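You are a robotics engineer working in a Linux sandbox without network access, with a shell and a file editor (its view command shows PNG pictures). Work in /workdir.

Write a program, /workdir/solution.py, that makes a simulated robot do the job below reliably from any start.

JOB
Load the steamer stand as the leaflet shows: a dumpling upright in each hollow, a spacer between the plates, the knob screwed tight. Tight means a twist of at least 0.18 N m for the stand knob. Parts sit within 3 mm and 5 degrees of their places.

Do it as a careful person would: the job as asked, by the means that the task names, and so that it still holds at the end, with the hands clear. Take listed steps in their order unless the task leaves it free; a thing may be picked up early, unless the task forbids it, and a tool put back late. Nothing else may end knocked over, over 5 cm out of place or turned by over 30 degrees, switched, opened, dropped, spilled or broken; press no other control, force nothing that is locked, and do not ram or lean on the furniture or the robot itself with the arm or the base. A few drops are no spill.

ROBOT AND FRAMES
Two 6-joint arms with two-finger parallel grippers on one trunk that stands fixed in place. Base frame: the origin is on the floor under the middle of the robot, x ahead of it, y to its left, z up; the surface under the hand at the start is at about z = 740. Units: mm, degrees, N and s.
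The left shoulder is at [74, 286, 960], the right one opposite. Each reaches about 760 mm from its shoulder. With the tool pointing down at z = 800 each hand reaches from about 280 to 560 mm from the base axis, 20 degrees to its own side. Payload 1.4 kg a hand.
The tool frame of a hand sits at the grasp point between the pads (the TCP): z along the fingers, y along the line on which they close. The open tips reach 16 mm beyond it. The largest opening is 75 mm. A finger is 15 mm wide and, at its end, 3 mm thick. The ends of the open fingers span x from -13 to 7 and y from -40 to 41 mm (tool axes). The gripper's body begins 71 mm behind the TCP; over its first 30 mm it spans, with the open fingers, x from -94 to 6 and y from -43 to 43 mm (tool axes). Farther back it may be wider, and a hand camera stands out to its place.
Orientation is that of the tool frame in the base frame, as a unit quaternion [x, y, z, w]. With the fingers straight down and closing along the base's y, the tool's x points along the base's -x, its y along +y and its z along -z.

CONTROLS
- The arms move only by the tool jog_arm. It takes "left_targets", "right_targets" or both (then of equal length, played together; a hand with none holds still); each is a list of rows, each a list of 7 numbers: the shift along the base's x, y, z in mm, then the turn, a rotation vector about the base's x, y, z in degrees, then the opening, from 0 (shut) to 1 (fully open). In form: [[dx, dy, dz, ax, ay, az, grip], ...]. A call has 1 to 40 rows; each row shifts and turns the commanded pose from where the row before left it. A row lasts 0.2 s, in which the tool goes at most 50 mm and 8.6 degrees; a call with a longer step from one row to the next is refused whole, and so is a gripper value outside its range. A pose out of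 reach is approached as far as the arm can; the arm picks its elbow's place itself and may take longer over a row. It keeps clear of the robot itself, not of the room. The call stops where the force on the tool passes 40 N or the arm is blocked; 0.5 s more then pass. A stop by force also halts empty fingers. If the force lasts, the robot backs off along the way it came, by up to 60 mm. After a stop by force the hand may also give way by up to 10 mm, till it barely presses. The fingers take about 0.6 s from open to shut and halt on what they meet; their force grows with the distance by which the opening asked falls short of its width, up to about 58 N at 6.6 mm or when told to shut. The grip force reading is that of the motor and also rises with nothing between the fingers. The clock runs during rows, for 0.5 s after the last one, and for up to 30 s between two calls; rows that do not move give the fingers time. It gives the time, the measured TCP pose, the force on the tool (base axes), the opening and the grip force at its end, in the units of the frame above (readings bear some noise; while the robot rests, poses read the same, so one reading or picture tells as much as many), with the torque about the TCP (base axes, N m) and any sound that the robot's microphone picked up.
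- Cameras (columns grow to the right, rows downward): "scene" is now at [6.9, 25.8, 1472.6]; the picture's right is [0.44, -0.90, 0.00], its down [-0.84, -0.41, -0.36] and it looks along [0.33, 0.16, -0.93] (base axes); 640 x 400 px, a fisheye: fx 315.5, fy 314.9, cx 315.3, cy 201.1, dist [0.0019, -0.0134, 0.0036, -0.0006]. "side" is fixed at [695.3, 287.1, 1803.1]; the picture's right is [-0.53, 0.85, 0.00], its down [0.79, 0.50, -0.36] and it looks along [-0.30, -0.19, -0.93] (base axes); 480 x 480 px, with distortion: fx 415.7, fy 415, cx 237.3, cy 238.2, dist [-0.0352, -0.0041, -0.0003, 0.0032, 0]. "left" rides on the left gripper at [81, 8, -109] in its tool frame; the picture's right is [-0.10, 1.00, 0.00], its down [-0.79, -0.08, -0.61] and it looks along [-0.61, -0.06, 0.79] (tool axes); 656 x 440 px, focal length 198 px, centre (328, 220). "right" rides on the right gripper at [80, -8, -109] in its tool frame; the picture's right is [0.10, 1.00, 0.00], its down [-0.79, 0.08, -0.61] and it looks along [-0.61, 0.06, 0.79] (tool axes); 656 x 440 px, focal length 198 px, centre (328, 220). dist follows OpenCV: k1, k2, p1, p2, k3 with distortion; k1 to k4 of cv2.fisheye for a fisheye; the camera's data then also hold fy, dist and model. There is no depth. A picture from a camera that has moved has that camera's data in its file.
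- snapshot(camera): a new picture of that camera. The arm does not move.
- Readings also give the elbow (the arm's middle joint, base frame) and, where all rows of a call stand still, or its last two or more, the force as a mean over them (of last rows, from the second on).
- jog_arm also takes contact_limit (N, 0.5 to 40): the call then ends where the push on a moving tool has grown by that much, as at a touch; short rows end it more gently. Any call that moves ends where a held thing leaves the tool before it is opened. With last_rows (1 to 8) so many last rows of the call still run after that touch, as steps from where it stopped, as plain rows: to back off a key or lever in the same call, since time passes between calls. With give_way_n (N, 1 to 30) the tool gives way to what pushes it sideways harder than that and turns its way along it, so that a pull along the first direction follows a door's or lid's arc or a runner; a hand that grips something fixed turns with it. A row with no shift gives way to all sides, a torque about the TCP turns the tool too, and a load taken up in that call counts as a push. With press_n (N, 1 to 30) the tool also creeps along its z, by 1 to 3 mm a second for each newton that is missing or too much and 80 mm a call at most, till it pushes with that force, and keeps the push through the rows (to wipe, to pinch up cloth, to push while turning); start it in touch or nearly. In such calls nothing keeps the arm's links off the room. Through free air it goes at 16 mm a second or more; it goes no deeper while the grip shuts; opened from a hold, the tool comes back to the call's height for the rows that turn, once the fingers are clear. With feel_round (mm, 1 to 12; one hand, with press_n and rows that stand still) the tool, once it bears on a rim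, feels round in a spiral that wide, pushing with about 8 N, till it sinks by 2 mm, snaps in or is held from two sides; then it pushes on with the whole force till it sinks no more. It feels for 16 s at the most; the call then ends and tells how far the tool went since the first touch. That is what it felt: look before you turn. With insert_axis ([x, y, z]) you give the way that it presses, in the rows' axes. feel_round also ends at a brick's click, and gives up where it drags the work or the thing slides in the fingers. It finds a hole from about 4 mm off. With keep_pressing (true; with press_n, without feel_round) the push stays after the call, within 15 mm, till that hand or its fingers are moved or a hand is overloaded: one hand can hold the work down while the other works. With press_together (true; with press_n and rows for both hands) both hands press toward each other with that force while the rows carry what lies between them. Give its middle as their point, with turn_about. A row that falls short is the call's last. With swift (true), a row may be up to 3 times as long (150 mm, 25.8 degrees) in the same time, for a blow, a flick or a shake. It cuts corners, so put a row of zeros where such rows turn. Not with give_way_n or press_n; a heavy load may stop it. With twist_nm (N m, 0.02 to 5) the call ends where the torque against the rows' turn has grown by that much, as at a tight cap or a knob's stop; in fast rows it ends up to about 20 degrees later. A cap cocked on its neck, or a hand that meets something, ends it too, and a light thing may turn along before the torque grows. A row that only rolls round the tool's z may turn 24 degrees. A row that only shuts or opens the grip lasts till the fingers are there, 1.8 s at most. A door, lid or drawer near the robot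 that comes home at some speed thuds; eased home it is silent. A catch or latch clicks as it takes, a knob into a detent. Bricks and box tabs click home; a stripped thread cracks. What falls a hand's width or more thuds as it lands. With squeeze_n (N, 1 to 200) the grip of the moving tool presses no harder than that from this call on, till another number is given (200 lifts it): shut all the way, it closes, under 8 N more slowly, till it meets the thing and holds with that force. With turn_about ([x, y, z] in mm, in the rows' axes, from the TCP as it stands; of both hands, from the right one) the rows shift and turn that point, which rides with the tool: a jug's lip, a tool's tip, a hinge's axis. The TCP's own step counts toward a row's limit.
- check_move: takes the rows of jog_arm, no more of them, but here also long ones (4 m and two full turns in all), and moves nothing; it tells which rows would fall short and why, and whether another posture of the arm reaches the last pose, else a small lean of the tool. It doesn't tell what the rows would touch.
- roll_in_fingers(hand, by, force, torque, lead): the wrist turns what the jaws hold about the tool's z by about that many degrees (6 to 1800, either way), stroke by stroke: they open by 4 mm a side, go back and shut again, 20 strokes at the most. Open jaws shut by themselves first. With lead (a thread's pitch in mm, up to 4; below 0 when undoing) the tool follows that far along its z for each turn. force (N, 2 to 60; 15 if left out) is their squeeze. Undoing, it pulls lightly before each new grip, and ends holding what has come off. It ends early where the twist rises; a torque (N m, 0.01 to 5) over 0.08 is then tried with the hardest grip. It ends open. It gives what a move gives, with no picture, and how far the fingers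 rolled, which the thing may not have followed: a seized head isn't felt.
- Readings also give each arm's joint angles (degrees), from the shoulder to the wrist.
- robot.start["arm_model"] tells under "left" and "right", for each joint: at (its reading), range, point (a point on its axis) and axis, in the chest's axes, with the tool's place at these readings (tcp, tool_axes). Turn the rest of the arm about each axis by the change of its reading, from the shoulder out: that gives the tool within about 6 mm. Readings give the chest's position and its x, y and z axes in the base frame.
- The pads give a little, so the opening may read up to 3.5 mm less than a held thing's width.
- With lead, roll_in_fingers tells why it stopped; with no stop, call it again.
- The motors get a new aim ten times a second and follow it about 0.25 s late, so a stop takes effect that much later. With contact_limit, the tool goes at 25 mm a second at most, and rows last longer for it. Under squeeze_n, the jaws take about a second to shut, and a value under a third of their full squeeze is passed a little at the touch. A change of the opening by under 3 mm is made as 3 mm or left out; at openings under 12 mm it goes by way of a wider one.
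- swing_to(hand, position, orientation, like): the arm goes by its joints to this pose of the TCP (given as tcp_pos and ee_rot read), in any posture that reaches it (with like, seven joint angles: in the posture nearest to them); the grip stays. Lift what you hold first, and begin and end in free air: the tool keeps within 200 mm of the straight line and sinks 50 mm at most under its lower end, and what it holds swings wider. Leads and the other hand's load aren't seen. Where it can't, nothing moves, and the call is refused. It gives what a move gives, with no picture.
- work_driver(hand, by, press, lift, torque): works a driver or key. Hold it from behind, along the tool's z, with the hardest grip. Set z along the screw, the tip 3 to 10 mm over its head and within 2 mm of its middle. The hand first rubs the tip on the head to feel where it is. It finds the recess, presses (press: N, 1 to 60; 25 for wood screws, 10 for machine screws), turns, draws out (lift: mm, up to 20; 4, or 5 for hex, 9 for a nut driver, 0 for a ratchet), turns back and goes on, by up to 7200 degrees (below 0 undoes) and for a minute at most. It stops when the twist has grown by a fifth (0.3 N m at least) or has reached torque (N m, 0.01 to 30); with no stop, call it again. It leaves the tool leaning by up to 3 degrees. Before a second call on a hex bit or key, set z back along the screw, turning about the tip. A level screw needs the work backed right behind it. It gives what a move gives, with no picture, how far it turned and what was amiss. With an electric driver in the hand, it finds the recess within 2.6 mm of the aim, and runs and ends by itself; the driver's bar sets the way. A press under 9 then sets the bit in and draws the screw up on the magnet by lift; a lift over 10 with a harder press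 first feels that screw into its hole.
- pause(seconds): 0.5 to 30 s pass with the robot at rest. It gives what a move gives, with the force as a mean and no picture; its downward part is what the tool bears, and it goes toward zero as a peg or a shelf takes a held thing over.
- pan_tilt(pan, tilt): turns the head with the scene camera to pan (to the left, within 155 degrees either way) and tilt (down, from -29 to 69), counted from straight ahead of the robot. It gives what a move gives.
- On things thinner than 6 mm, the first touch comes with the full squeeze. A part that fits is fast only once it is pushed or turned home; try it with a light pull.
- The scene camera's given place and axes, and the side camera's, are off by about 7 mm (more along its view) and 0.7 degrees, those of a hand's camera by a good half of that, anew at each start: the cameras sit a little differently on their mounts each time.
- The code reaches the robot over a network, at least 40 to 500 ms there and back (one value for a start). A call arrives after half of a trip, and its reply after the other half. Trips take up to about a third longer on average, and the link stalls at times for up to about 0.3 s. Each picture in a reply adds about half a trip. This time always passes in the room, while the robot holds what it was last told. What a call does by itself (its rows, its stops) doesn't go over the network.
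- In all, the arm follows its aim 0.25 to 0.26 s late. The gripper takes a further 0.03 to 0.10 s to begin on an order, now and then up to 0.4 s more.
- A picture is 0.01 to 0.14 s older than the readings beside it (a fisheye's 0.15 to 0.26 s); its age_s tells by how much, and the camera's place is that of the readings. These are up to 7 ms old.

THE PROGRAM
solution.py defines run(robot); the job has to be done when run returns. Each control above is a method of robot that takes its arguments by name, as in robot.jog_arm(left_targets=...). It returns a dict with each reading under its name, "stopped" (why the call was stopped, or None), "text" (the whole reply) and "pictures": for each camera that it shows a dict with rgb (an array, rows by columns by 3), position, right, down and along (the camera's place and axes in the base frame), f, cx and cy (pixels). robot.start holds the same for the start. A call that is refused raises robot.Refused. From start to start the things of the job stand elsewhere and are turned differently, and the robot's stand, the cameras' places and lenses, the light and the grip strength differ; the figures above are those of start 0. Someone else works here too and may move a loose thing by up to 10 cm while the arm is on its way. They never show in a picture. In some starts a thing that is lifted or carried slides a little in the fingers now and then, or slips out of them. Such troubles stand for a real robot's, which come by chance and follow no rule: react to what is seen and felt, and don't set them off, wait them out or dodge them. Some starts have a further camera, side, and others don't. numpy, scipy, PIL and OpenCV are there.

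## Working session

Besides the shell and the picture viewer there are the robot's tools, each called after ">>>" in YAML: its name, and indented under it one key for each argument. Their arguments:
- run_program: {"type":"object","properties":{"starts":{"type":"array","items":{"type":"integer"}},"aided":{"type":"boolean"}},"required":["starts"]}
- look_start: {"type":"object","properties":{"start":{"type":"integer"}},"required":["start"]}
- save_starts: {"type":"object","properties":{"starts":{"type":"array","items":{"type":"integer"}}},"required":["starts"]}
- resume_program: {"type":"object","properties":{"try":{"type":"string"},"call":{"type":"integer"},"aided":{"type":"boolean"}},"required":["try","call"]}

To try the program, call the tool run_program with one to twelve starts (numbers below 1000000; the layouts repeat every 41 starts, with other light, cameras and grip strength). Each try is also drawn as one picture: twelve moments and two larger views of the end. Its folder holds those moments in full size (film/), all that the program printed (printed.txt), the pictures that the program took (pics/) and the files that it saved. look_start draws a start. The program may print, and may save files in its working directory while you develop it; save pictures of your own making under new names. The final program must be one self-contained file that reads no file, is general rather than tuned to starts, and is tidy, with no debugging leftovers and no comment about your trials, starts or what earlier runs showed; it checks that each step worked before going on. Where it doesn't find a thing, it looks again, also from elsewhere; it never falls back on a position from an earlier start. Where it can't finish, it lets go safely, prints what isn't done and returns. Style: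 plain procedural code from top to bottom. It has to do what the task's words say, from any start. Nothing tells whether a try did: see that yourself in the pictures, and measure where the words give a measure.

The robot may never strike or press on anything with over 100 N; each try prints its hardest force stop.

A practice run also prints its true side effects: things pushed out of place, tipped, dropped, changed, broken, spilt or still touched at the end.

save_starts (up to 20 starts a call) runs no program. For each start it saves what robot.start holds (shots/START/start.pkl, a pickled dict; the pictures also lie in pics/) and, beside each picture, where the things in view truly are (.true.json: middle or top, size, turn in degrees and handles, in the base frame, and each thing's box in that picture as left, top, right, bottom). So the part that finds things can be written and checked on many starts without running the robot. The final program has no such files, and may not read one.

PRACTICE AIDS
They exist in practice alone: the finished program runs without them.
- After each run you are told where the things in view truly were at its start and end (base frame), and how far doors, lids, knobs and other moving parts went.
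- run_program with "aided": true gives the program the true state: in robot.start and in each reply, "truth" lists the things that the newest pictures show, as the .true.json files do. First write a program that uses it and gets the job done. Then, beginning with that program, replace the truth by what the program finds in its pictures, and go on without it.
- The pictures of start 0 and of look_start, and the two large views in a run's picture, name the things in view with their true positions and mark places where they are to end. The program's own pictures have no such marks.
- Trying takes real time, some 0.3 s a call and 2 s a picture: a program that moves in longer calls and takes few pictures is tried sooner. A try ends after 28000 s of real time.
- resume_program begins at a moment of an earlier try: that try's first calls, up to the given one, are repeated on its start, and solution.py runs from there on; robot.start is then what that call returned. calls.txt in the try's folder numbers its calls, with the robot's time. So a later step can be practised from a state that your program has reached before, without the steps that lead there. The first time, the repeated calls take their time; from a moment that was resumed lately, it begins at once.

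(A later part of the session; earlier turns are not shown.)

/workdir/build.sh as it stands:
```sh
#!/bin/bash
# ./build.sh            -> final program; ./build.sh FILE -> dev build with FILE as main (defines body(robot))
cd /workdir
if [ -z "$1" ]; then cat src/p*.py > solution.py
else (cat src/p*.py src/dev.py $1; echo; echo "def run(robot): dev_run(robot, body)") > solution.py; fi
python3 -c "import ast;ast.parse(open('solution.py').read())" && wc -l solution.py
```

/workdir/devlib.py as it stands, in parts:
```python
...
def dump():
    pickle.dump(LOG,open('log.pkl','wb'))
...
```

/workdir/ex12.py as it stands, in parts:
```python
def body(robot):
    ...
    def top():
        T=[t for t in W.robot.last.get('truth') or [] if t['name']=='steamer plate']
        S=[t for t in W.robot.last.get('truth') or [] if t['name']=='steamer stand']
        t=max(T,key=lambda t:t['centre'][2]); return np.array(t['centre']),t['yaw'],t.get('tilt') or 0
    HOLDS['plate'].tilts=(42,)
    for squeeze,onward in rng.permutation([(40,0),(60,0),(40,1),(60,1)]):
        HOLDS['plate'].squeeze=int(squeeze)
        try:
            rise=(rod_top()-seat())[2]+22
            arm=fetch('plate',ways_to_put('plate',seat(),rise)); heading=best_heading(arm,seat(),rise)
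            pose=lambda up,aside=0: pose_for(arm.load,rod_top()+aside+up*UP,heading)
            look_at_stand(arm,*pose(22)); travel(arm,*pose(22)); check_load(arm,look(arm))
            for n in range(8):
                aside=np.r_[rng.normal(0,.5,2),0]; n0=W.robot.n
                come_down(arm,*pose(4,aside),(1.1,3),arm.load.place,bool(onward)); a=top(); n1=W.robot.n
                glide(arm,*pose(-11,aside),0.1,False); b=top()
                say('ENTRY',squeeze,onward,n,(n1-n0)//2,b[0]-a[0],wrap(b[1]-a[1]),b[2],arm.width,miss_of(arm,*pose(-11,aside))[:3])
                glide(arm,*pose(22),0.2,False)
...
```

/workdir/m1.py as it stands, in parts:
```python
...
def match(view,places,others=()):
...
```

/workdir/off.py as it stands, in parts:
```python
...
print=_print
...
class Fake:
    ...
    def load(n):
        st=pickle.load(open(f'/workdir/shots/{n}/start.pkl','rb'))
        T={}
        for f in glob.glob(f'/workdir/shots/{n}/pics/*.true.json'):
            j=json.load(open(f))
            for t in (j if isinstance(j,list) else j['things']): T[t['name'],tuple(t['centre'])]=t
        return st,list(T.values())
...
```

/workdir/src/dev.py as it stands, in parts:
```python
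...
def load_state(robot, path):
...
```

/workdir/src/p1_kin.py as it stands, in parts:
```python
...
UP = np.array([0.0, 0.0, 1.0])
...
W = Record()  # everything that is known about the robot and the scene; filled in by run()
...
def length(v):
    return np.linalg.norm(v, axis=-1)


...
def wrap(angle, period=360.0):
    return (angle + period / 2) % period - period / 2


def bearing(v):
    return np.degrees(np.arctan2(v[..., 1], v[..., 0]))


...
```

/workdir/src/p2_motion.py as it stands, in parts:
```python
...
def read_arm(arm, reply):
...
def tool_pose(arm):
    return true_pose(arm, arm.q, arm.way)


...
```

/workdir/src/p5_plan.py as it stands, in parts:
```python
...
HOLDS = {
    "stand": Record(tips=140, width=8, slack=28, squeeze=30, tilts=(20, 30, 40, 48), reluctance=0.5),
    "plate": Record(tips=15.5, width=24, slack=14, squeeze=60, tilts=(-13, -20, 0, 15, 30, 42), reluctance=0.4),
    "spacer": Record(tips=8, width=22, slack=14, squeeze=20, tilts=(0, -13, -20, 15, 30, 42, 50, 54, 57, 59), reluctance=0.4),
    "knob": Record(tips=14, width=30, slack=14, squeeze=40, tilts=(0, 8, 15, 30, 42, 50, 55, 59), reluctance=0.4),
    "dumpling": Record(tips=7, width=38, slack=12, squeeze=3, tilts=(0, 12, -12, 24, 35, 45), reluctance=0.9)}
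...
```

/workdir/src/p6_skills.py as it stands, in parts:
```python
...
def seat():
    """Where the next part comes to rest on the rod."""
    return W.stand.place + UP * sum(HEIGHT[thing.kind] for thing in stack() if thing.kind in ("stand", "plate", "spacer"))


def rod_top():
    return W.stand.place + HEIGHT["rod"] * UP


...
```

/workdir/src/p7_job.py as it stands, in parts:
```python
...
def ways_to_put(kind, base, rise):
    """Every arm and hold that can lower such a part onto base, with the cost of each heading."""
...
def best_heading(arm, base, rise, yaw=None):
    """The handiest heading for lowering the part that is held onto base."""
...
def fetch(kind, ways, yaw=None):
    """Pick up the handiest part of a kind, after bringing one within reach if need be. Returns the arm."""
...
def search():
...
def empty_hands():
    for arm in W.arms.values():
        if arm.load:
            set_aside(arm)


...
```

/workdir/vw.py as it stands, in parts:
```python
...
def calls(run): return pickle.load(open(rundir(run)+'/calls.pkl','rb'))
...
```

>>> run_program:
  starts: [41,42,43,47,48,54]
  aided: true

```text
start 41: the program ran to its end; ended at 142 s after 68 calls; force stops 0; side effects: none; picture: runs/043_start41/film.png
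truly, at the start (base frame, mm): steamer stand middle [475.0, 20.0, 824.0], turned 41.0 degrees; steamer plate middle [346.0, 215.0, 754.0], turned -90.0 degrees; rice dumpling middle [315.0, -153.0, 764.0], turned -86.0 degrees; rice dumpling middle [319.0, -221.0, 764.0], turned -49.0 degrees; rice dumpling middle [324.0, -288.0, 764.0], turned -12.0 degrees; rice dumpling middle [328.0, -356.0, 764.0], turned 25.0 degrees; brass spacer middle [636.0, -52.0, 752.0], turned -112.0 degrees; steamer plate middle [382.0, 470.0, 754.0], turned -95.0 degrees; rice dumpling middle [382.0, -148.0, 764.0], turned -49.0 degrees; rice dumpling middle [387.0, -216.0, 764.0], turned -12.0 degrees; rice dumpling middle [392.0, -284.0, 764.0], turned 25.0 degrees; rice dumpling middle [396.0, -352.0, 764.0], turned 62.0 degrees; brass spacer middle [605.0, -131.0, 752.0], turned -62.0 degrees; steamer plate middle [518.0, 315.0, 754.0], turned -50.0 degrees; rice dumpling middle [450.0, -144.0, 764.0], turned -12.0 degrees; rice dumpling middle [455.0, -211.0, 764.0], turned 25.0 degrees
truly, at the end (base frame, mm): steamer stand middle [309.0, 28.0, 824.0], turned 25.0 degrees; steamer plate middle [346.0, 215.0, 754.0], turned -90.0 degrees; rice dumpling middle [315.0, -153.0, 764.0], turned -86.0 degrees; rice dumpling middle [319.0, -221.0, 764.0], turned -49.0 degrees; rice dumpling middle [324.0, -288.0, 764.0], turned -12.0 degrees; rice dumpling middle [328.0, -356.0, 764.0], turned 25.0 degrees; brass spacer middle [636.0, -52.0, 752.0], turned -112.0 degrees; steamer plate middle [382.0, 470.0, 754.0], turned -95.0 degrees; rice dumpling middle [382.0, -148.0, 764.0], turned -49.0 degrees; rice dumpling middle [387.0, -216.0, 764.0], turned -12.0 degrees; rice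 dumpling middle [392.0, -284.0, 764.0], turned 25.0 degrees; rice dumpling middle [396.0, -352.0, 764.0], turned 62.0 degrees; brass spacer middle [605.0, -131.0, 752.0], turned -62.0 degrees; steamer plate middle [518.0, 315.0, 754.0], turned -50.0 degrees; rice dumpling middle [450.0, -144.0, 764.0], turned -12.0 degrees; rice dumpling middle [455.0, -211.0, 764.0], turned 25.0 degrees
real 113 cpu 21

start 42: the program ran to its end; ended at 175 s after 68 calls; force stops 0; side effects: none; picture: runs/043_start42/film.png
truly, at the start (base frame, mm): steamer stand middle [531.0, 56.0, 824.0], turned -94.0 degrees; steamer plate middle [395.0, 244.0, 754.0], turned -78.0 degrees; rice dumpling middle [365.0, -96.0, 764.0], turned -89.0 degrees; rice dumpling middle [367.0, -164.0, 764.0], turned -52.0 degrees; rice dumpling middle [368.0, -232.0, 764.0], turned -15.0 degrees; rice dumpling middle [370.0, -300.0, 764.0], turned 22.0 degrees; brass spacer middle [714.0, 39.0, 752.0], turned 58.0 degrees; steamer plate middle [396.0, 465.0, 754.0], turned -70.0 degrees; rice dumpling middle [433.0, -94.0, 764.0], turned -52.0 degrees; rice dumpling middle [435.0, -162.0, 764.0], turned -15.0 degrees; rice dumpling middle [436.0, -230.0, 764.0], turned 22.0 degrees; rice dumpling middle [438.0, -298.0, 764.0], turned 59.0 degrees; brass spacer middle [685.0, -156.0, 752.0], turned -118.0 degrees; steamer plate middle [578.0, 367.0, 754.0], turned -44.0 degrees; rice dumpling middle [501.0, -92.0, 764.0], turned -15.0 degrees; rice dumpling middle [503.0, -160.0, 764.0], turned 22.0 degrees
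truly, at the end (base frame, mm): steamer stand middle [351.0, 62.0, 824.0], turned -107.0 degrees; steamer plate middle [395.0, 244.0, 754.0], turned -78.0 degrees; rice dumpling middle [365.0, -96.0, 764.0], turned -89.0 degrees; rice dumpling middle [367.0, -164.0, 764.0], turned -52.0 degrees; rice dumpling middle [368.0, -232.0, 764.0], turned -15.0 degrees; rice dumpling middle [370.0, -300.0, 764.0], turned 22.0 degrees; brass spacer middle [714.0, 39.0, 752.0], turned 58.0 degrees; steamer plate middle [396.0, 465.0, 754.0], turned -70.0 degrees; rice dumpling middle [433.0, -94.0, 764.0], turned -52.0 degrees; rice dumpling middle [435.0, -162.0, 764.0], turned -15.0 degrees; rice dumpling middle [436.0, -230.0, 764.0], turned 22.0 degrees; rice dumpling middle [438.0, -298.0, 764.0], turned 59.0 degrees; brass spacer middle [685.0, -156.0, 752.0], turned -118.0 degrees; steamer plate middle [578.0, 367.0, 754.0], turned -44.0 degrees; rice dumpling middle [501.0, -92.0, 764.0], turned -15.0 degrees; rice dumpling middle [503.0, -160.0, 764.0], turned 22.0 degrees
real 130 cpu 20

start 43: the program ran to its end; ended at 156 s after 68 calls; force stops 0; side effects: none; picture: runs/043_start43/film.png
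truly, at the start (base frame, mm): steamer stand middle [545.0, 21.0, 824.0], turned 177.0 degrees; steamer plate middle [424.0, 198.0, 754.0], turned -96.0 degrees; rice dumpling middle [334.0, -177.0, 764.0], turned -91.0 degrees; rice dumpling middle [333.0, -245.0, 764.0], turned -54.0 degrees; rice dumpling middle [331.0, -313.0, 764.0], turned -17.0 degrees; rice dumpling middle [330.0, -381.0, 764.0], turned 20.0 degrees; brass spacer middle [683.0, -62.0, 752.0], turned -160.0 degrees; steamer plate middle [410.0, 416.0, 754.0], turned -67.0 degrees; rice dumpling middle [402.0, -179.0, 764.0], turned -54.0 degrees; rice dumpling middle [401.0, -247.0, 764.0], turned -17.0 degrees; rice dumpling middle [399.0, -315.0, 764.0], turned 20.0 degrees; rice dumpling middle [397.0, -382.0, 764.0], turned 57.0 degrees; brass spacer middle [711.0, -106.0, 752.0], turned -99.0 degrees; steamer plate middle [568.0, 315.0, 754.0], turned -50.0 degrees; rice dumpling middle [470.0, -180.0, 764.0], turned -17.0 degrees; rice dumpling middle [469.0, -248.0, 764.0], turned 20.0 degrees
truly, at the end (base frame, mm): steamer stand middle [352.0, -47.0, 824.0], turned 157.0 degrees; steamer plate middle [424.0, 198.0, 754.0], turned -96.0 degrees; rice dumpling middle [334.0, -177.0, 764.0], turned -91.0 degrees; rice dumpling middle [333.0, -245.0, 764.0], turned -54.0 degrees; rice dumpling middle [331.0, -313.0, 764.0], turned -17.0 degrees; rice dumpling middle [330.0, -381.0, 764.0], turned 20.0 degrees; brass spacer middle [683.0, -62.0, 752.0], turned -160.0 degrees; steamer plate middle [410.0, 416.0, 754.0], turned -67.0 degrees; rice dumpling middle [402.0, -179.0, 764.0], turned -54.0 degrees; rice dumpling middle [401.0, -247.0, 764.0], turned -17.0 degrees; rice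 dumpling middle [399.0, -315.0, 764.0], turned 20.0 degrees; rice dumpling middle [397.0, -382.0, 764.0], turned 57.0 degrees; brass spacer middle [711.0, -106.0, 752.0], turned -99.0 degrees; steamer plate middle [568.0, 315.0, 754.0], turned -50.0 degrees; rice dumpling middle [470.0, -180.0, 764.0], turned -17.0 degrees; rice dumpling middle [469.0, -248.0, 764.0], turned 20.0 degrees
real 117 cpu 22

start 47: the program ran to its end; ended at 174 s after 68 calls; force stops 0; side effects: none; picture: runs/043_start47/film.png
truly, at the start (base frame, mm): steamer stand middle [483.0, 22.0, 824.0], turned 177.0 degrees; steamer plate middle [364.0, 232.0, 754.0], turned -111.0 degrees; rice dumpling middle [312.0, -134.0, 764.0], turned -94.0 degrees; rice dumpling middle [307.0, -202.0, 764.0], turned -57.0 degrees; rice dumpling middle [301.0, -270.0, 764.0], turned -20.0 degrees; rice dumpling middle [296.0, -337.0, 764.0], turned 17.0 degrees; brass spacer middle [611.0, -66.0, 752.0], turned 125.0 degrees; steamer plate middle [346.0, 465.0, 754.0], turned -70.0 degrees; rice dumpling middle [380.0, -139.0, 764.0], turned -57.0 degrees; rice dumpling middle [374.0, -207.0, 764.0], turned -20.0 degrees; rice dumpling middle [369.0, -275.0, 764.0], turned 17.0 degrees; rice dumpling middle [364.0, -343.0, 764.0], turned 54.0 degrees; brass spacer middle [588.0, -145.0, 752.0], turned -53.0 degrees; steamer plate middle [518.0, 365.0, 754.0], turned -50.0 degrees; rice dumpling middle [447.0, -145.0, 764.0], turned -20.0 degrees; rice dumpling middle [442.0, -213.0, 764.0], turned 17.0 degrees
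truly, at the end (base frame, mm): steamer stand middle [311.0, 45.0, 824.0], turned 161.0 degrees; steamer plate middle [364.0, 232.0, 754.0], turned -111.0 degrees; rice dumpling middle [312.0, -134.0, 764.0], turned -94.0 degrees; rice dumpling middle [307.0, -202.0, 764.0], turned -57.0 degrees; rice dumpling middle [301.0, -270.0, 764.0], turned -20.0 degrees; rice dumpling middle [296.0, -337.0, 764.0], turned 17.0 degrees; brass spacer middle [611.0, -66.0, 752.0], turned 125.0 degrees; steamer plate middle [346.0, 465.0, 754.0], turned -70.0 degrees; rice dumpling middle [380.0, -139.0, 764.0], turned -57.0 degrees; rice dumpling middle [374.0, -207.0, 764.0], turned -20.0 degrees; rice dumpling middle [369.0, -275.0, 764.0], turned 17.0 degrees; rice dumpling middle [364.0, -343.0, 764.0], turned 54.0 degrees; brass spacer middle [588.0, -145.0, 752.0], turned -53.0 degrees; steamer plate middle [518.0, 365.0, 754.0], turned -50.0 degrees; rice dumpling middle [447.0, -145.0, 764.0], turned -20.0 degrees; rice dumpling middle [442.0, -213.0, 764.0], turned 17.0 degrees
real 125 cpu 22

start 48: the program ran to its end; ended at 166 s after 68 calls; force stops 0; side effects: none; picture: runs/043_start48/film.png
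truly, at the start (base frame, mm): steamer stand middle [486.0, 96.0, 824.0], turned -76.0 degrees; steamer plate middle [383.0, 283.0, 754.0], turned -83.0 degrees; rice dumpling middle [305.0, -74.0, 764.0], turned -93.0 degrees; rice dumpling middle [301.0, -142.0, 764.0], turned -56.0 degrees; rice dumpling middle [298.0, -210.0, 764.0], turned -19.0 degrees; rice dumpling middle [294.0, -278.0, 764.0], turned 18.0 degrees; brass spacer middle [608.0, 63.0, 752.0], turned -111.0 degrees; steamer plate middle [393.0, 538.0, 754.0], turned -87.0 degrees; rice dumpling middle [373.0, -78.0, 764.0], turned -56.0 degrees; rice dumpling middle [369.0, -146.0, 764.0], turned -19.0 degrees; rice dumpling middle [366.0, -214.0, 764.0], turned 18.0 degrees; rice dumpling middle [362.0, -282.0, 764.0], turned 55.0 degrees; brass spacer middle [618.0, -61.0, 752.0], turned -89.0 degrees; steamer plate middle [518.0, 415.0, 754.0], turned -50.0 degrees; rice dumpling middle [441.0, -82.0, 764.0], turned -19.0 degrees; rice dumpling middle [437.0, -149.0, 764.0], turned 18.0 degrees
truly, at the end (base frame, mm): steamer stand middle [329.0, 80.0, 824.0], turned -90.0 degrees; steamer plate middle [383.0, 283.0, 754.0], turned -83.0 degrees; rice dumpling middle [305.0, -74.0, 764.0], turned -93.0 degrees; rice dumpling middle [301.0, -142.0, 764.0], turned -56.0 degrees; rice dumpling middle [298.0, -210.0, 764.0], turned -19.0 degrees; rice dumpling middle [294.0, -278.0, 764.0], turned 18.0 degrees; brass spacer middle [608.0, 63.0, 752.0], turned -111.0 degrees; steamer plate middle [393.0, 538.0, 754.0], turned -87.0 degrees; rice dumpling middle [373.0, -78.0, 764.0], turned -56.0 degrees; rice dumpling middle [369.0, -146.0, 764.0], turned -19.0 degrees; rice dumpling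 middle [366.0, -214.0, 764.0], turned 18.0 degrees; rice dumpling middle [362.0, -282.0, 764.0], turned 55.0 degrees; brass spacer middle [618.0, -61.0, 752.0], turned -89.0 degrees; steamer plate middle [518.0, 415.0, 754.0], turned -50.0 degrees; rice dumpling middle [441.0, -82.0, 764.0], turned -19.0 degrees; rice dumpling middle [437.0, -149.0, 764.0], turned 18.0 degrees
real 125 cpu 21

start 54: the program ran to its end; ended at 151 s after 68 calls; force stops 0; side effects: none; picture: runs/043_start54/film.png
truly, at the start (base frame, mm): steamer stand middle [578.0, 107.0, 824.0], turned -16.0 degrees; steamer plate middle [384.0, 249.0, 754.0], turned -90.0 degrees; rice dumpling middle [329.0, -93.0, 764.0], turned -88.0 degrees; rice dumpling middle [332.0, -161.0, 764.0], turned -51.0 degrees; rice dumpling middle [335.0, -229.0, 764.0], turned -14.0 degrees; rice dumpling middle [337.0, -297.0, 764.0], turned 23.0 degrees; brass spacer middle [610.0, -41.0, 752.0], turned -137.0 degrees; steamer plate middle [401.0, 468.0, 754.0], turned -71.0 degrees; rice dumpling middle [397.0, -91.0, 764.0], turned -51.0 degrees; rice dumpling middle [400.0, -158.0, 764.0], turned -14.0 degrees; rice dumpling middle [403.0, -226.0, 764.0], turned 23.0 degrees; rice dumpling middle [405.0, -294.0, 764.0], turned 60.0 degrees; brass spacer middle [595.0, -144.0, 752.0], turned -116.0 degrees; steamer plate middle [568.0, 365.0, 754.0], turned -50.0 degrees; rice dumpling middle [465.0, -88.0, 764.0], turned -14.0 degrees; rice dumpling middle [468.0, -156.0, 764.0], turned 23.0 degrees
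truly, at the end (base frame, mm): steamer stand middle [348.0, 71.0, 824.0], turned -35.0 degrees; steamer plate middle [384.0, 249.0, 754.0], turned -90.0 degrees; rice dumpling middle [329.0, -93.0, 764.0], turned -88.0 degrees; rice dumpling middle [332.0, -161.0, 764.0], turned -51.0 degrees; rice dumpling middle [335.0, -229.0, 764.0], turned -14.0 degrees; rice dumpling middle [337.0, -297.0, 764.0], turned 23.0 degrees; brass spacer middle [610.0, -41.0, 752.0], turned -137.0 degrees; steamer plate middle [401.0, 468.0, 754.0], turned -71.0 degrees; rice dumpling middle [397.0, -91.0, 764.0], turned -51.0 degrees; rice dumpling middle [400.0, -158.0, 764.0], turned -14.0 degrees; rice dumpling middle [403.0, -226.0, 764.0], turned 23.0 degrees; rice dumpling middle [405.0, -294.0, 764.0], turned 60.0 degrees; brass spacer middle [595.0, -144.0, 752.0], turned -116.0 degrees; steamer plate middle [568.0, 365.0, 754.0], turned -50.0 degrees; rice dumpling middle [465.0, -88.0, 764.0], turned -14.0 degrees; rice dumpling middle [468.0, -156.0, 764.0], turned 23.0 degrees
real 125 cpu 22
```

```bash
cd /workdir && tail -12 runs/043_start41/log.txt | cut -c1-150; ls runs/043_start41/state*
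```

```text
[53 122s] outline 0.69 0.96
[53 122s] in hand stand True [-0.18 -0.15] [0. 0. 0.] 7.2 46.7 T [ 0. -4. 73.] tilt 0
[55 125s] outline 0.69 0.96
[55 125s] in hand stand True [0.49 0.05] [0. 0. 0.] 7.2 46.2 T [ 0.4 -3.9 72.8] tilt 0
[57 127s] outline 0.69 0.89
[57 127s] in hand stand True [ 0.75 -0.23] [0. 0. 0.] 7.2 46.2 T [-0.2 -3.9 73.4] tilt 0
[59 132s] touch [-0.79 -1.04  0.14 -0.14  0.02  0.08] [-0.8 -1.   1.9]
[63 136s] spot stand True (array([308.38,  31.44, 740.  ]), array([-1.62, -0.56,  0.  ]), 0) 0.56 0.98 0.00 doubt 0.45 T [ 0.6 -3.4 73. ] tilt 0
[63 136s] T neither arm can put the plate in its place
[64 137s] T neither arm can put the plate in its place
[65 139s] T neither arm can put the plate in its place
[66 140s] T neither arm can put the plate in its placels: cannot access 'runs/043_start41/state*': No such file or directory
```

```bash
cd /workdir && sed -i 's/rise=(rod_top()-seat())\[2\]+22/base=seat()+52*UP; rise=(rod_top()-base)[2]+22/; s/ways_to_put(.plate.,seat(),rise)/ways_to_put("plate",base,rise)/; s/best_heading(arm,seat(),rise)/best_heading(arm,base,rise)/' ex12.py && cat > g15.py <<'EOF'
import off,glob
from off import *
for r in ('042_start41','042_start42','042_start55','042_start59','042_start46'):
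    load_state(Fake(None),sorted(glob.glob(f'runs/{r}/state_01_*'))[-1])
    HOLDS['plate'].tilts=(42,); base=seat()+52*UP; rise=(rod_top()-base)[2]+22
    try:
        arm=fetch('plate',ways_to_put('plate',base,rise)); print(r,best_heading(arm,base,rise)); empty_hands()
    except Trouble as e: print(r,e)
EOF
python g15.py 2>&1 | tail; ./build.sh ex12.py
```

```text
   1 FETCH plate [344.05 217.83 740.  ] right tilt 42 pick 60 cost 8.7
042_start41 50.0
   1 FETCH plate [390.67 242.92 740.  ] right tilt 42 pick 60 cost 8.7
042_start42 50.0
   1 FETCH plate [443.81 364.   740.  ] left tilt 42 pick 10 cost 8.8
042_start55 -20.0
   1 FETCH plate [395.82 364.94 740.  ] left tilt 42 pick 10 cost 8.8
042_start59 -20.0
   1 FETCH plate [347.05 393.95 740.  ] left tilt 42 pick -20 cost 9.1
042_start46 -20.0
2625 solution.py
```

```bash
cd /workdir && sed -i 's/ways_to_put("plate",base,rise)/[w for w in ways_to_put("plate",base,rise) if w.arm.name=="left"]/' ex12.py && ./build.sh ex12.py
```

```text
2625 solution.py
```

>>> run_program:
  starts: [42,55,59,46]
  aided: true

```text
start 42: the program ran to its end; ended at 734 s after 348 calls; force stops 0; side effects: none; picture: runs/044_start42/film.png
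truly, at the start (base frame, mm): steamer stand middle [531.0, 56.0, 824.0], turned -94.0 degrees; steamer plate middle [395.0, 244.0, 754.0], turned -78.0 degrees; rice dumpling middle [365.0, -96.0, 764.0], turned -89.0 degrees; rice dumpling middle [367.0, -164.0, 764.0], turned -52.0 degrees; rice dumpling middle [368.0, -232.0, 764.0], turned -15.0 degrees; rice dumpling middle [370.0, -300.0, 764.0], turned 22.0 degrees; brass spacer middle [714.0, 39.0, 752.0], turned 58.0 degrees; steamer plate middle [396.0, 465.0, 754.0], turned -70.0 degrees; rice dumpling middle [433.0, -94.0, 764.0], turned -52.0 degrees; rice dumpling middle [435.0, -162.0, 764.0], turned -15.0 degrees; rice dumpling middle [436.0, -230.0, 764.0], turned 22.0 degrees; rice dumpling middle [438.0, -298.0, 764.0], turned 59.0 degrees; brass spacer middle [685.0, -156.0, 752.0], turned -118.0 degrees; steamer plate middle [578.0, 367.0, 754.0], turned -44.0 degrees; rice dumpling middle [501.0, -92.0, 764.0], turned -15.0 degrees; rice dumpling middle [503.0, -160.0, 764.0], turned 22.0 degrees
truly, at the end (base frame, mm): steamer stand middle [350.0, 65.0, 824.0], turned -107.0 degrees; steamer plate middle [544.0, 146.0, 754.0], turned -87.0 degrees; rice dumpling middle [365.0, -96.0, 764.0], turned -89.0 degrees; rice dumpling middle [367.0, -164.0, 764.0], turned -52.0 degrees; rice dumpling middle [368.0, -232.0, 764.0], turned -15.0 degrees; rice dumpling middle [370.0, -300.0, 764.0], turned 22.0 degrees; brass spacer middle [714.0, 39.0, 752.0], turned 58.0 degrees; steamer plate middle [396.0, 465.0, 754.0], turned -70.0 degrees; rice dumpling middle [433.0, -94.0, 764.0], turned -52.0 degrees; rice dumpling middle [435.0, -162.0, 764.0], turned -15.0 degrees; rice dumpling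 middle [436.0, -230.0, 764.0], turned 22.0 degrees; rice dumpling middle [438.0, -298.0, 764.0], turned 59.0 degrees; brass spacer middle [685.0, -156.0, 752.0], turned -118.0 degrees; steamer plate middle [578.0, 367.0, 754.0], turned -44.0 degrees; rice dumpling middle [501.0, -92.0, 764.0], turned -15.0 degrees; rice dumpling middle [503.0, -160.0, 764.0], turned 22.0 degrees
real 540 cpu 32

start 55: the program ran to its end; ended at 539 s after 310 calls; force stops 0; side effects: none; picture: runs/044_start55/film.png
truly, at the start (base frame, mm): steamer stand middle [606.0, 183.0, 824.0], turned -116.0 degrees; steamer plate middle [446.0, 365.0, 754.0], turned -90.0 degrees; rice dumpling middle [414.0, -33.0, 764.0], turned -96.0 degrees; rice dumpling middle [407.0, -101.0, 764.0], turned -59.0 degrees; rice dumpling middle [400.0, -169.0, 764.0], turned -22.0 degrees; rice dumpling middle [393.0, -236.0, 764.0], turned 15.0 degrees; brass spacer middle [575.0, 42.0, 752.0], turned -100.0 degrees; steamer plate middle [446.0, 565.0, 754.0], turned -70.0 degrees; rice dumpling middle [482.0, -41.0, 764.0], turned -59.0 degrees; rice dumpling middle [475.0, -108.0, 764.0], turned -22.0 degrees; rice dumpling middle [467.0, -176.0, 764.0], turned 15.0 degrees; rice dumpling middle [460.0, -244.0, 764.0], turned 52.0 degrees; brass spacer middle [697.0, 22.0, 752.0], turned -54.0 degrees; steamer plate middle [620.0, 462.0, 754.0], turned -52.0 degrees; rice dumpling middle [550.0, -48.0, 764.0], turned -22.0 degrees; rice dumpling middle [542.0, -116.0, 764.0], turned 15.0 degrees
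truly, at the end (base frame, mm): steamer stand middle [407.0, 177.0, 824.0], turned -124.0 degrees; steamer plate middle [608.0, 239.0, 754.0], turned -113.0 degrees; rice dumpling middle [414.0, -33.0, 764.0], turned -96.0 degrees; rice dumpling middle [407.0, -101.0, 764.0], turned -59.0 degrees; rice dumpling middle [400.0, -169.0, 764.0], turned -22.0 degrees; rice dumpling middle [393.0, -236.0, 764.0], turned 15.0 degrees; brass spacer middle [575.0, 42.0, 752.0], turned -100.0 degrees; steamer plate middle [446.0, 565.0, 754.0], turned -70.0 degrees; rice dumpling middle [482.0, -41.0, 764.0], turned -59.0 degrees; rice dumpling middle [475.0, -108.0, 764.0], turned -22.0 degrees; rice dumpling middle [467.0, -176.0, 764.0], turned 15.0 degrees; rice dumpling middle [460.0, -244.0, 764.0], turned 52.0 degrees; brass spacer middle [697.0, 22.0, 752.0], turned -54.0 degrees; steamer plate middle [620.0, 462.0, 754.0], turned -52.0 degrees; rice dumpling middle [550.0, -48.0, 764.0], turned -22.0 degrees; rice dumpling middle [542.0, -116.0, 764.0], turned 15.0 degrees
real 442 cpu 36

start 59: the program ran to its end; ended at 588 s after 328 calls; force stops 0; side effects: none; picture: runs/044_start59/film.png
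truly, at the start (base frame, mm): steamer stand middle [497.0, 171.0, 824.0], turned 48.0 degrees; steamer plate middle [399.0, 363.0, 754.0], turned -89.0 degrees; rice dumpling middle [352.0, 11.0, 764.0], turned -90.0 degrees; rice dumpling middle [351.0, -57.0, 764.0], turned -53.0 degrees; rice dumpling middle [351.0, -125.0, 764.0], turned -16.0 degrees; rice dumpling middle [351.0, -193.0, 764.0], turned 21.0 degrees; brass spacer middle [616.0, 102.0, 752.0], turned -100.0 degrees; steamer plate middle [419.0, 591.0, 754.0], turned -83.0 degrees; rice dumpling middle [420.0, 11.0, 764.0], turned -53.0 degrees; rice dumpling middle [419.0, -57.0, 764.0], turned -16.0 degrees; rice dumpling middle [419.0, -125.0, 764.0], turned 21.0 degrees; rice dumpling middle [419.0, -193.0, 764.0], turned 58.0 degrees; brass spacer middle [646.0, 48.0, 752.0], turned -121.0 degrees; steamer plate middle [568.0, 465.0, 754.0], turned -50.0 degrees; rice dumpling middle [488.0, 11.0, 764.0], turned -16.0 degrees; rice dumpling middle [487.0, -57.0, 764.0], turned 21.0 degrees
truly, at the end (base frame, mm): steamer stand middle [367.0, 157.0, 824.0], turned 45.0 degrees; steamer plate middle [559.0, 238.0, 754.0], turned -114.0 degrees; rice dumpling middle [352.0, 11.0, 764.0], turned -90.0 degrees; rice dumpling middle [351.0, -57.0, 764.0], turned -53.0 degrees; rice dumpling middle [351.0, -125.0, 764.0], turned -16.0 degrees; rice dumpling middle [351.0, -193.0, 764.0], turned 21.0 degrees; brass spacer middle [616.0, 102.0, 752.0], turned -100.0 degrees; steamer plate middle [419.0, 591.0, 754.0], turned -83.0 degrees; rice dumpling middle [420.0, 11.0, 764.0], turned -53.0 degrees; rice dumpling middle [419.0, -57.0, 764.0], turned -16.0 degrees; rice dumpling middle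 [419.0, -125.0, 764.0], turned 21.0 degrees; rice dumpling middle [419.0, -193.0, 764.0], turned 58.0 degrees; brass spacer middle [646.0, 48.0, 752.0], turned -121.0 degrees; steamer plate middle [568.0, 465.0, 754.0], turned -50.0 degrees; rice dumpling middle [488.0, 11.0, 764.0], turned -16.0 degrees; rice dumpling middle [487.0, -57.0, 764.0], turned 21.0 degrees
real 472 cpu 41

start 46: the program ran to its end; ended at 683 s after 342 calls; force stops 0; side effects: none; picture: runs/044_start46/film.png
truly, at the start (base frame, mm): steamer stand middle [493.0, 194.0, 824.0], turned -150.0 degrees; steamer plate middle [348.0, 396.0, 754.0], turned -93.0 degrees; rice dumpling middle [310.0, 48.0, 764.0], turned -92.0 degrees; rice dumpling middle [308.0, -20.0, 764.0], turned -55.0 degrees; rice dumpling middle [307.0, -88.0, 764.0], turned -18.0 degrees; rice dumpling middle [305.0, -156.0, 764.0], turned 19.0 degrees; brass spacer middle [629.0, 80.0, 752.0], turned 24.0 degrees; steamer plate middle [355.0, 610.0, 754.0], turned -67.0 degrees; rice dumpling middle [378.0, 46.0, 764.0], turned -55.0 degrees; rice dumpling middle [376.0, -22.0, 764.0], turned -18.0 degrees; rice dumpling middle [375.0, -90.0, 764.0], turned 19.0 degrees; rice dumpling middle [373.0, -158.0, 764.0], turned 56.0 degrees; brass spacer middle [556.0, 50.0, 752.0], turned 97.0 degrees; steamer plate middle [518.0, 515.0, 754.0], turned -50.0 degrees; rice dumpling middle [446.0, 44.0, 764.0], turned -18.0 degrees; rice dumpling middle [444.0, -24.0, 764.0], turned 19.0 degrees
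truly, at the end (base frame, mm): steamer stand middle [398.0, 193.0, 824.0], turned -156.0 degrees; steamer plate middle [350.0, 402.0, 754.0], turned 129.0 degrees; rice dumpling middle [310.0, 48.0, 764.0], turned -92.0 degrees; rice dumpling middle [308.0, -20.0, 764.0], turned -55.0 degrees; rice dumpling middle [307.0, -88.0, 764.0], turned -18.0 degrees; rice dumpling middle [305.0, -156.0, 764.0], turned 19.0 degrees; brass spacer middle [629.0, 80.0, 752.0], turned 24.0 degrees; steamer plate middle [355.0, 610.0, 754.0], turned -67.0 degrees; rice dumpling middle [378.0, 46.0, 764.0], turned -55.0 degrees; rice dumpling middle [376.0, -22.0, 764.0], turned -18.0 degrees; rice dumpling middle [375.0, -90.0, 764.0], turned 19.0 degrees; rice dumpling middle [373.0, -158.0, 764.0], turned 56.0 degrees; brass spacer middle [556.0, 50.0, 752.0], turned 97.0 degrees; steamer plate middle [518.0, 515.0, 754.0], turned -50.0 degrees; rice dumpling middle [446.0, 44.0, 764.0], turned -18.0 degrees; rice dumpling middle [444.0, -24.0, 764.0], turned 19.0 degrees
real 526 cpu 38
```

```bash
cd /workdir && cat > en.py <<'EOF'
import sys,glob,re,collections,numpy as np
np.set_printoptions(precision=1,suppress=True,linewidth=220)
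for d in sorted(glob.glob(f'runs/{sys.argv[1]}*')):
    R=collections.defaultdict(list)
    for l in open(d+'/log.txt'):
        if 'ENTRY' in l:
            v=[float(x) for x in re.findall(r'-?\d+\.?\d*',l.split('ENTRY')[1])]; R[int(v[0]),int(v[1])].append(v[3:])
        elif ' T ' in l[:18] or ' T2' in l[:18] or 'Traceback' in l: print('   ',l[:100].strip())
    for k,A in R.items(): A=np.array(A); print(d[5:],k,len(A),'tries %.1f'%A[:,0].mean(),'yaw',A[:,4].astype(int),'tilt',A[:,5].astype(int),'dz',A[:,3].astype(int),'w',A[0,6],A[-1,6],'miss',np.sqrt((A[:,7:]**2).mean(0)))
EOF
python en.py 044 2>&1 | tail -40
```

```text
044_start42 (60, 1) 8 tries 1.9 yaw [0 0 0 0 0 0 0 0] tilt [0 0 0 0 0 0 0 0] dz [-14 -15 -16 -16 -14 -14 -16 -14] w 21.6 21.6 miss [0.6 0.7 0.8]
044_start42 (40, 0) 8 tries 1.9 yaw [0 0 0 0 0 0 0 1] tilt [0 0 0 0 0 0 0 0] dz [-13 -15 -15 -14 -15 -14 -15 -16] w 21.6 21.6 miss [0.6 0.8 1. ]
044_start42 (60, 0) 8 tries 1.5 yaw [0 1 1 0 0 0 1 0] tilt [0 0 0 0 0 0 0 0] dz [-16 -15 -15 -16 -15 -15 -14 -17] w 21.6 21.6 miss [0.9 0.4 1. ]
044_start42 (40, 1) 8 tries 1.8 yaw [ 0  1 -1  1  0 -1  0  0] tilt [0 0 0 0 0 0 0 0] dz [-16 -15 -13 -15 -14 -13 -16 -15] w 21.6 21.6 miss [0.7 0.5 0.8]
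044_start46 (40, 1) 8 tries 2.0 yaw [0 1 0 0 0 0 0 0] tilt [0 0 0 0 0 0 0 0] dz [-16 -15 -14 -15 -13 -15 -15 -14] w 21.6 21.6 miss [0.7 0.4 0.8]
044_start46 (40, 0) 8 tries 1.6 yaw [0 0 0 0 0 0 0 0] tilt [0 0 0 0 0 0 0 0] dz [-13 -16 -15 -17 -14 -17 -17 -17] w 23.2 23.2 miss [0.2 0.4 0.7]
044_start46 (60, 0) 8 tries 2.1 yaw [0 0 0 0 0 0 0 0] tilt [0 0 0 0 0 0 0 0] dz [-16 -16 -14 -16 -16 -14 -16 -15] w 21.6 21.6 miss [0.5 0.6 0.2]
044_start46 (60, 1) 8 tries 1.4 yaw [0 0 0 0 0 0 0 0] tilt [0 0 0 0 0 0 0 0] dz [-15 -17 -16 -15 -17 -15 -14 -15] w 23.0 23.0 miss [0.4 0.5 0.6]
044_start55 (40, 1) 8 tries 1.6 yaw [0 0 0 0 0 0 0 0] tilt [0 0 0 0 0 0 0 0] dz [-15 -15 -16 -15 -14 -15 -16 -14] w 23.0 23.0 miss [0.9 0.6 0.7]
044_start55 (60, 1) 8 tries 1.2 yaw [1 0 0 0 0 0 0 0] tilt [1 0 0 0 0 0 0 0] dz [-14 -15 -15 -16 -16 -15 -15 -14] w 22.7 22.7 miss [0.6 0.5 0.4]
044_start55 (40, 0) 8 tries 1.1 yaw [0 0 0 0 0 0 0 1] tilt [0 0 0 0 0 0 0 0] dz [-16 -15 -16 -15 -15 -15 -16 -15] w 22.9 22.9 miss [0.7 0.3 0.7]
044_start55 (60, 0) 8 tries 1.1 yaw [ 0  0  0  1  0 -1 -1 -1] tilt [0 0 0 0 0 0 0 0] dz [-16 -15 -17 -16 -16 -16 -16 -15] w 22.6 22.6 miss [0.5 0.2 0.4]
044_start59 (40, 1) 8 tries 1.6 yaw [ 0  0  0  0  0  0 -1  0] tilt [0 0 0 0 0 0 0 0] dz [-14 -14 -15 -15 -14 -14 -16 -16] w 22.8 22.8 miss [0.5 0.4 0.9]
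044_start59 (60, 1) 8 tries 1.2 yaw [ 0  0 -1  0  0  0 -1  1] tilt [0 0 0 0 0 0 1 1] dz [-16 -15 -17 -14 -13 -16 -15 -16] w 22.6 22.4 miss [0.5 0.4 0.8]
044_start59 (40, 0) 8 tries 2.0 yaw [ 0  0  0  0 -1 -1  0  0] tilt [0 0 0 0 0 0 0 0] dz [-16 -16 -17 -14 -16 -15 -15 -17] w 22.6 22.6 miss [0.5 0.4 0.8]
044_start59 (60, 0) 8 tries 1.4 yaw [ 0  0  0  0  0 -1  0  1] tilt [0 0 0 0 0 0 0 0] dz [-15 -15 -15 -15 -16 -17 -16 -15] w 22.4 22.4 miss [0.9 0.4 0.7]
```

```bash
cd /workdir && cat > pw.py <<'EOF'
import off,glob,re,pickle,sys
from off import *
rows=[]
for d in sorted(sum([glob.glob(f'runs/{a}*') for a in sys.argv[1:]],[])):
    try: L=open(d+'/log.txt').read().split('\n'); C=pickle.load(open(d+'/calls.pkl','rb')); F=sorted(glob.glob(d+'/state_*'),key=lambda f:int(f.split('_')[-1][:-4])); load_state(Fake(None),F[len(F)//2])
    except Exception as e: continue
    tilt=None
    for i,l in enumerate(L):
        m=re.search(r'(FETCH|SHIFT) plate .*? (left|right) tilt (\S+)',l)
        if m: h,tilt=m[2],int(m[3])
        if ' grip [' in l and 'in hand plate' in L[i+2]:
            n=int(re.match(r'\[(\d+)',l)[1])
            if n>=len(C) or C[n][0]!='snapshot': continue
            arm=W.arms[h]; read_arm(arm,C[n][2]); p,a=tool_pose(arm)
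            T=[t for t in C[n][2].get('truth') or [] if t['name']=='steamer plate']
            if not T: continue
            t=min(T,key=lambda t:length(np.array(t['centre'])-p))
            bad=any('has shifted' in x for x in L[i:i+22])
            rows.append((wrap(t['yaw']-bearing(a[:,1]),90),arm.width,arm.pinch,tilt,bad))
R=np.array(rows,float); pickle.dump(R,open('v/pw.pkl','wb'))
for per in (15,18,22.5,30,45,90):
    x=np.exp(2j*np.pi*R[:,0]/per); w=R[:,1]-R[:,1].mean(); print(per,'corr %.2f'%(abs((x*w).mean())/w.std()/.707))
for r in R[np.argsort(R[:,0])]: print('%d:%.1f%s'%(r[0],r[1],('*' if r[3]==42 else '')+('BAD' if r[4] else '')),end=' ')
EOF
python pw.py 035 036 040 041 042 2>&1 | tail
```

```text
Traceback (most recent call last):
  File "/workdir/pw.py", line 14, in <module>
    arm=W.arms[h]; read_arm(arm,C[n][2]); p,a=tool_pose(arm)
                   ~~~~~~~~^^^^^^^^^^^^^
  File "solution.py", line 261, in read_arm
    axes = Rotation.from_quat(reply[arm.name + "_ee_rot"]).as_matrix()
                              ~~~~~^^^^^^^^^^^^^^^^^^^^^^
KeyError: 'left_ee_rot'
```

```bash
cd /workdir && sed -i 's/read_arm(arm,C\[n\]\[2\])/read_arm(arm,C[n-1][2])/' pw.py && python pw.py 035 036 040 041 042 2>&1 | tail
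```

```text
15 corr 0.35
18 corr 0.46
22.5 corr 0.71
30 corr 0.23
45 corr 1.03
90 corr 0.55
-23:21.9 -23:21.8 -22:21.8 -22:21.8 -22:21.8 -22:21.8 -22:21.8 -22:21.8 -22:21.8 -22:21.9 -21:21.8 -21:21.9 -21:21.6 -21:22.0 -21:22.0 -21:21.9 -21:21.6 -21:21.6 -21:21.8 -21:21.8 -21:21.8 -21:22.0 -21:21.9 -21:21.8 -21:21.8 -20:21.6 -20:21.8 -14:22.4 -14:22.4 -14:22.4 -14:22.5 -13:22.4 -12:22.7 -10:22.6 -10:23.0 -7:23.2 -7:23.1 -6:23.0*BAD -6:23.1 -5:23.2* -5:23.2 -4:23.2 0:23.2 0:23.1* 0:23.0* 2:23.1* 5:23.2* 5:22.9 5:23.2*BAD 5:23.1* 6:23.2* 6:23.1 6:23.1* 7:23.0* 9:23.0* 10:22.8*BAD 10:22.8*BAD 12:22.8* 12:22.7*BAD 13:22.6* 15:22.2* 20:21.8 20:21.8 20:21.8* 21:22.0 21:21.9 21:21.8* 21:22.0 21:21.8 21:21.8* 21:21.9 22:21.7* 23:21.7* 24:21.8 39:23.0* 40:23.0* 
```

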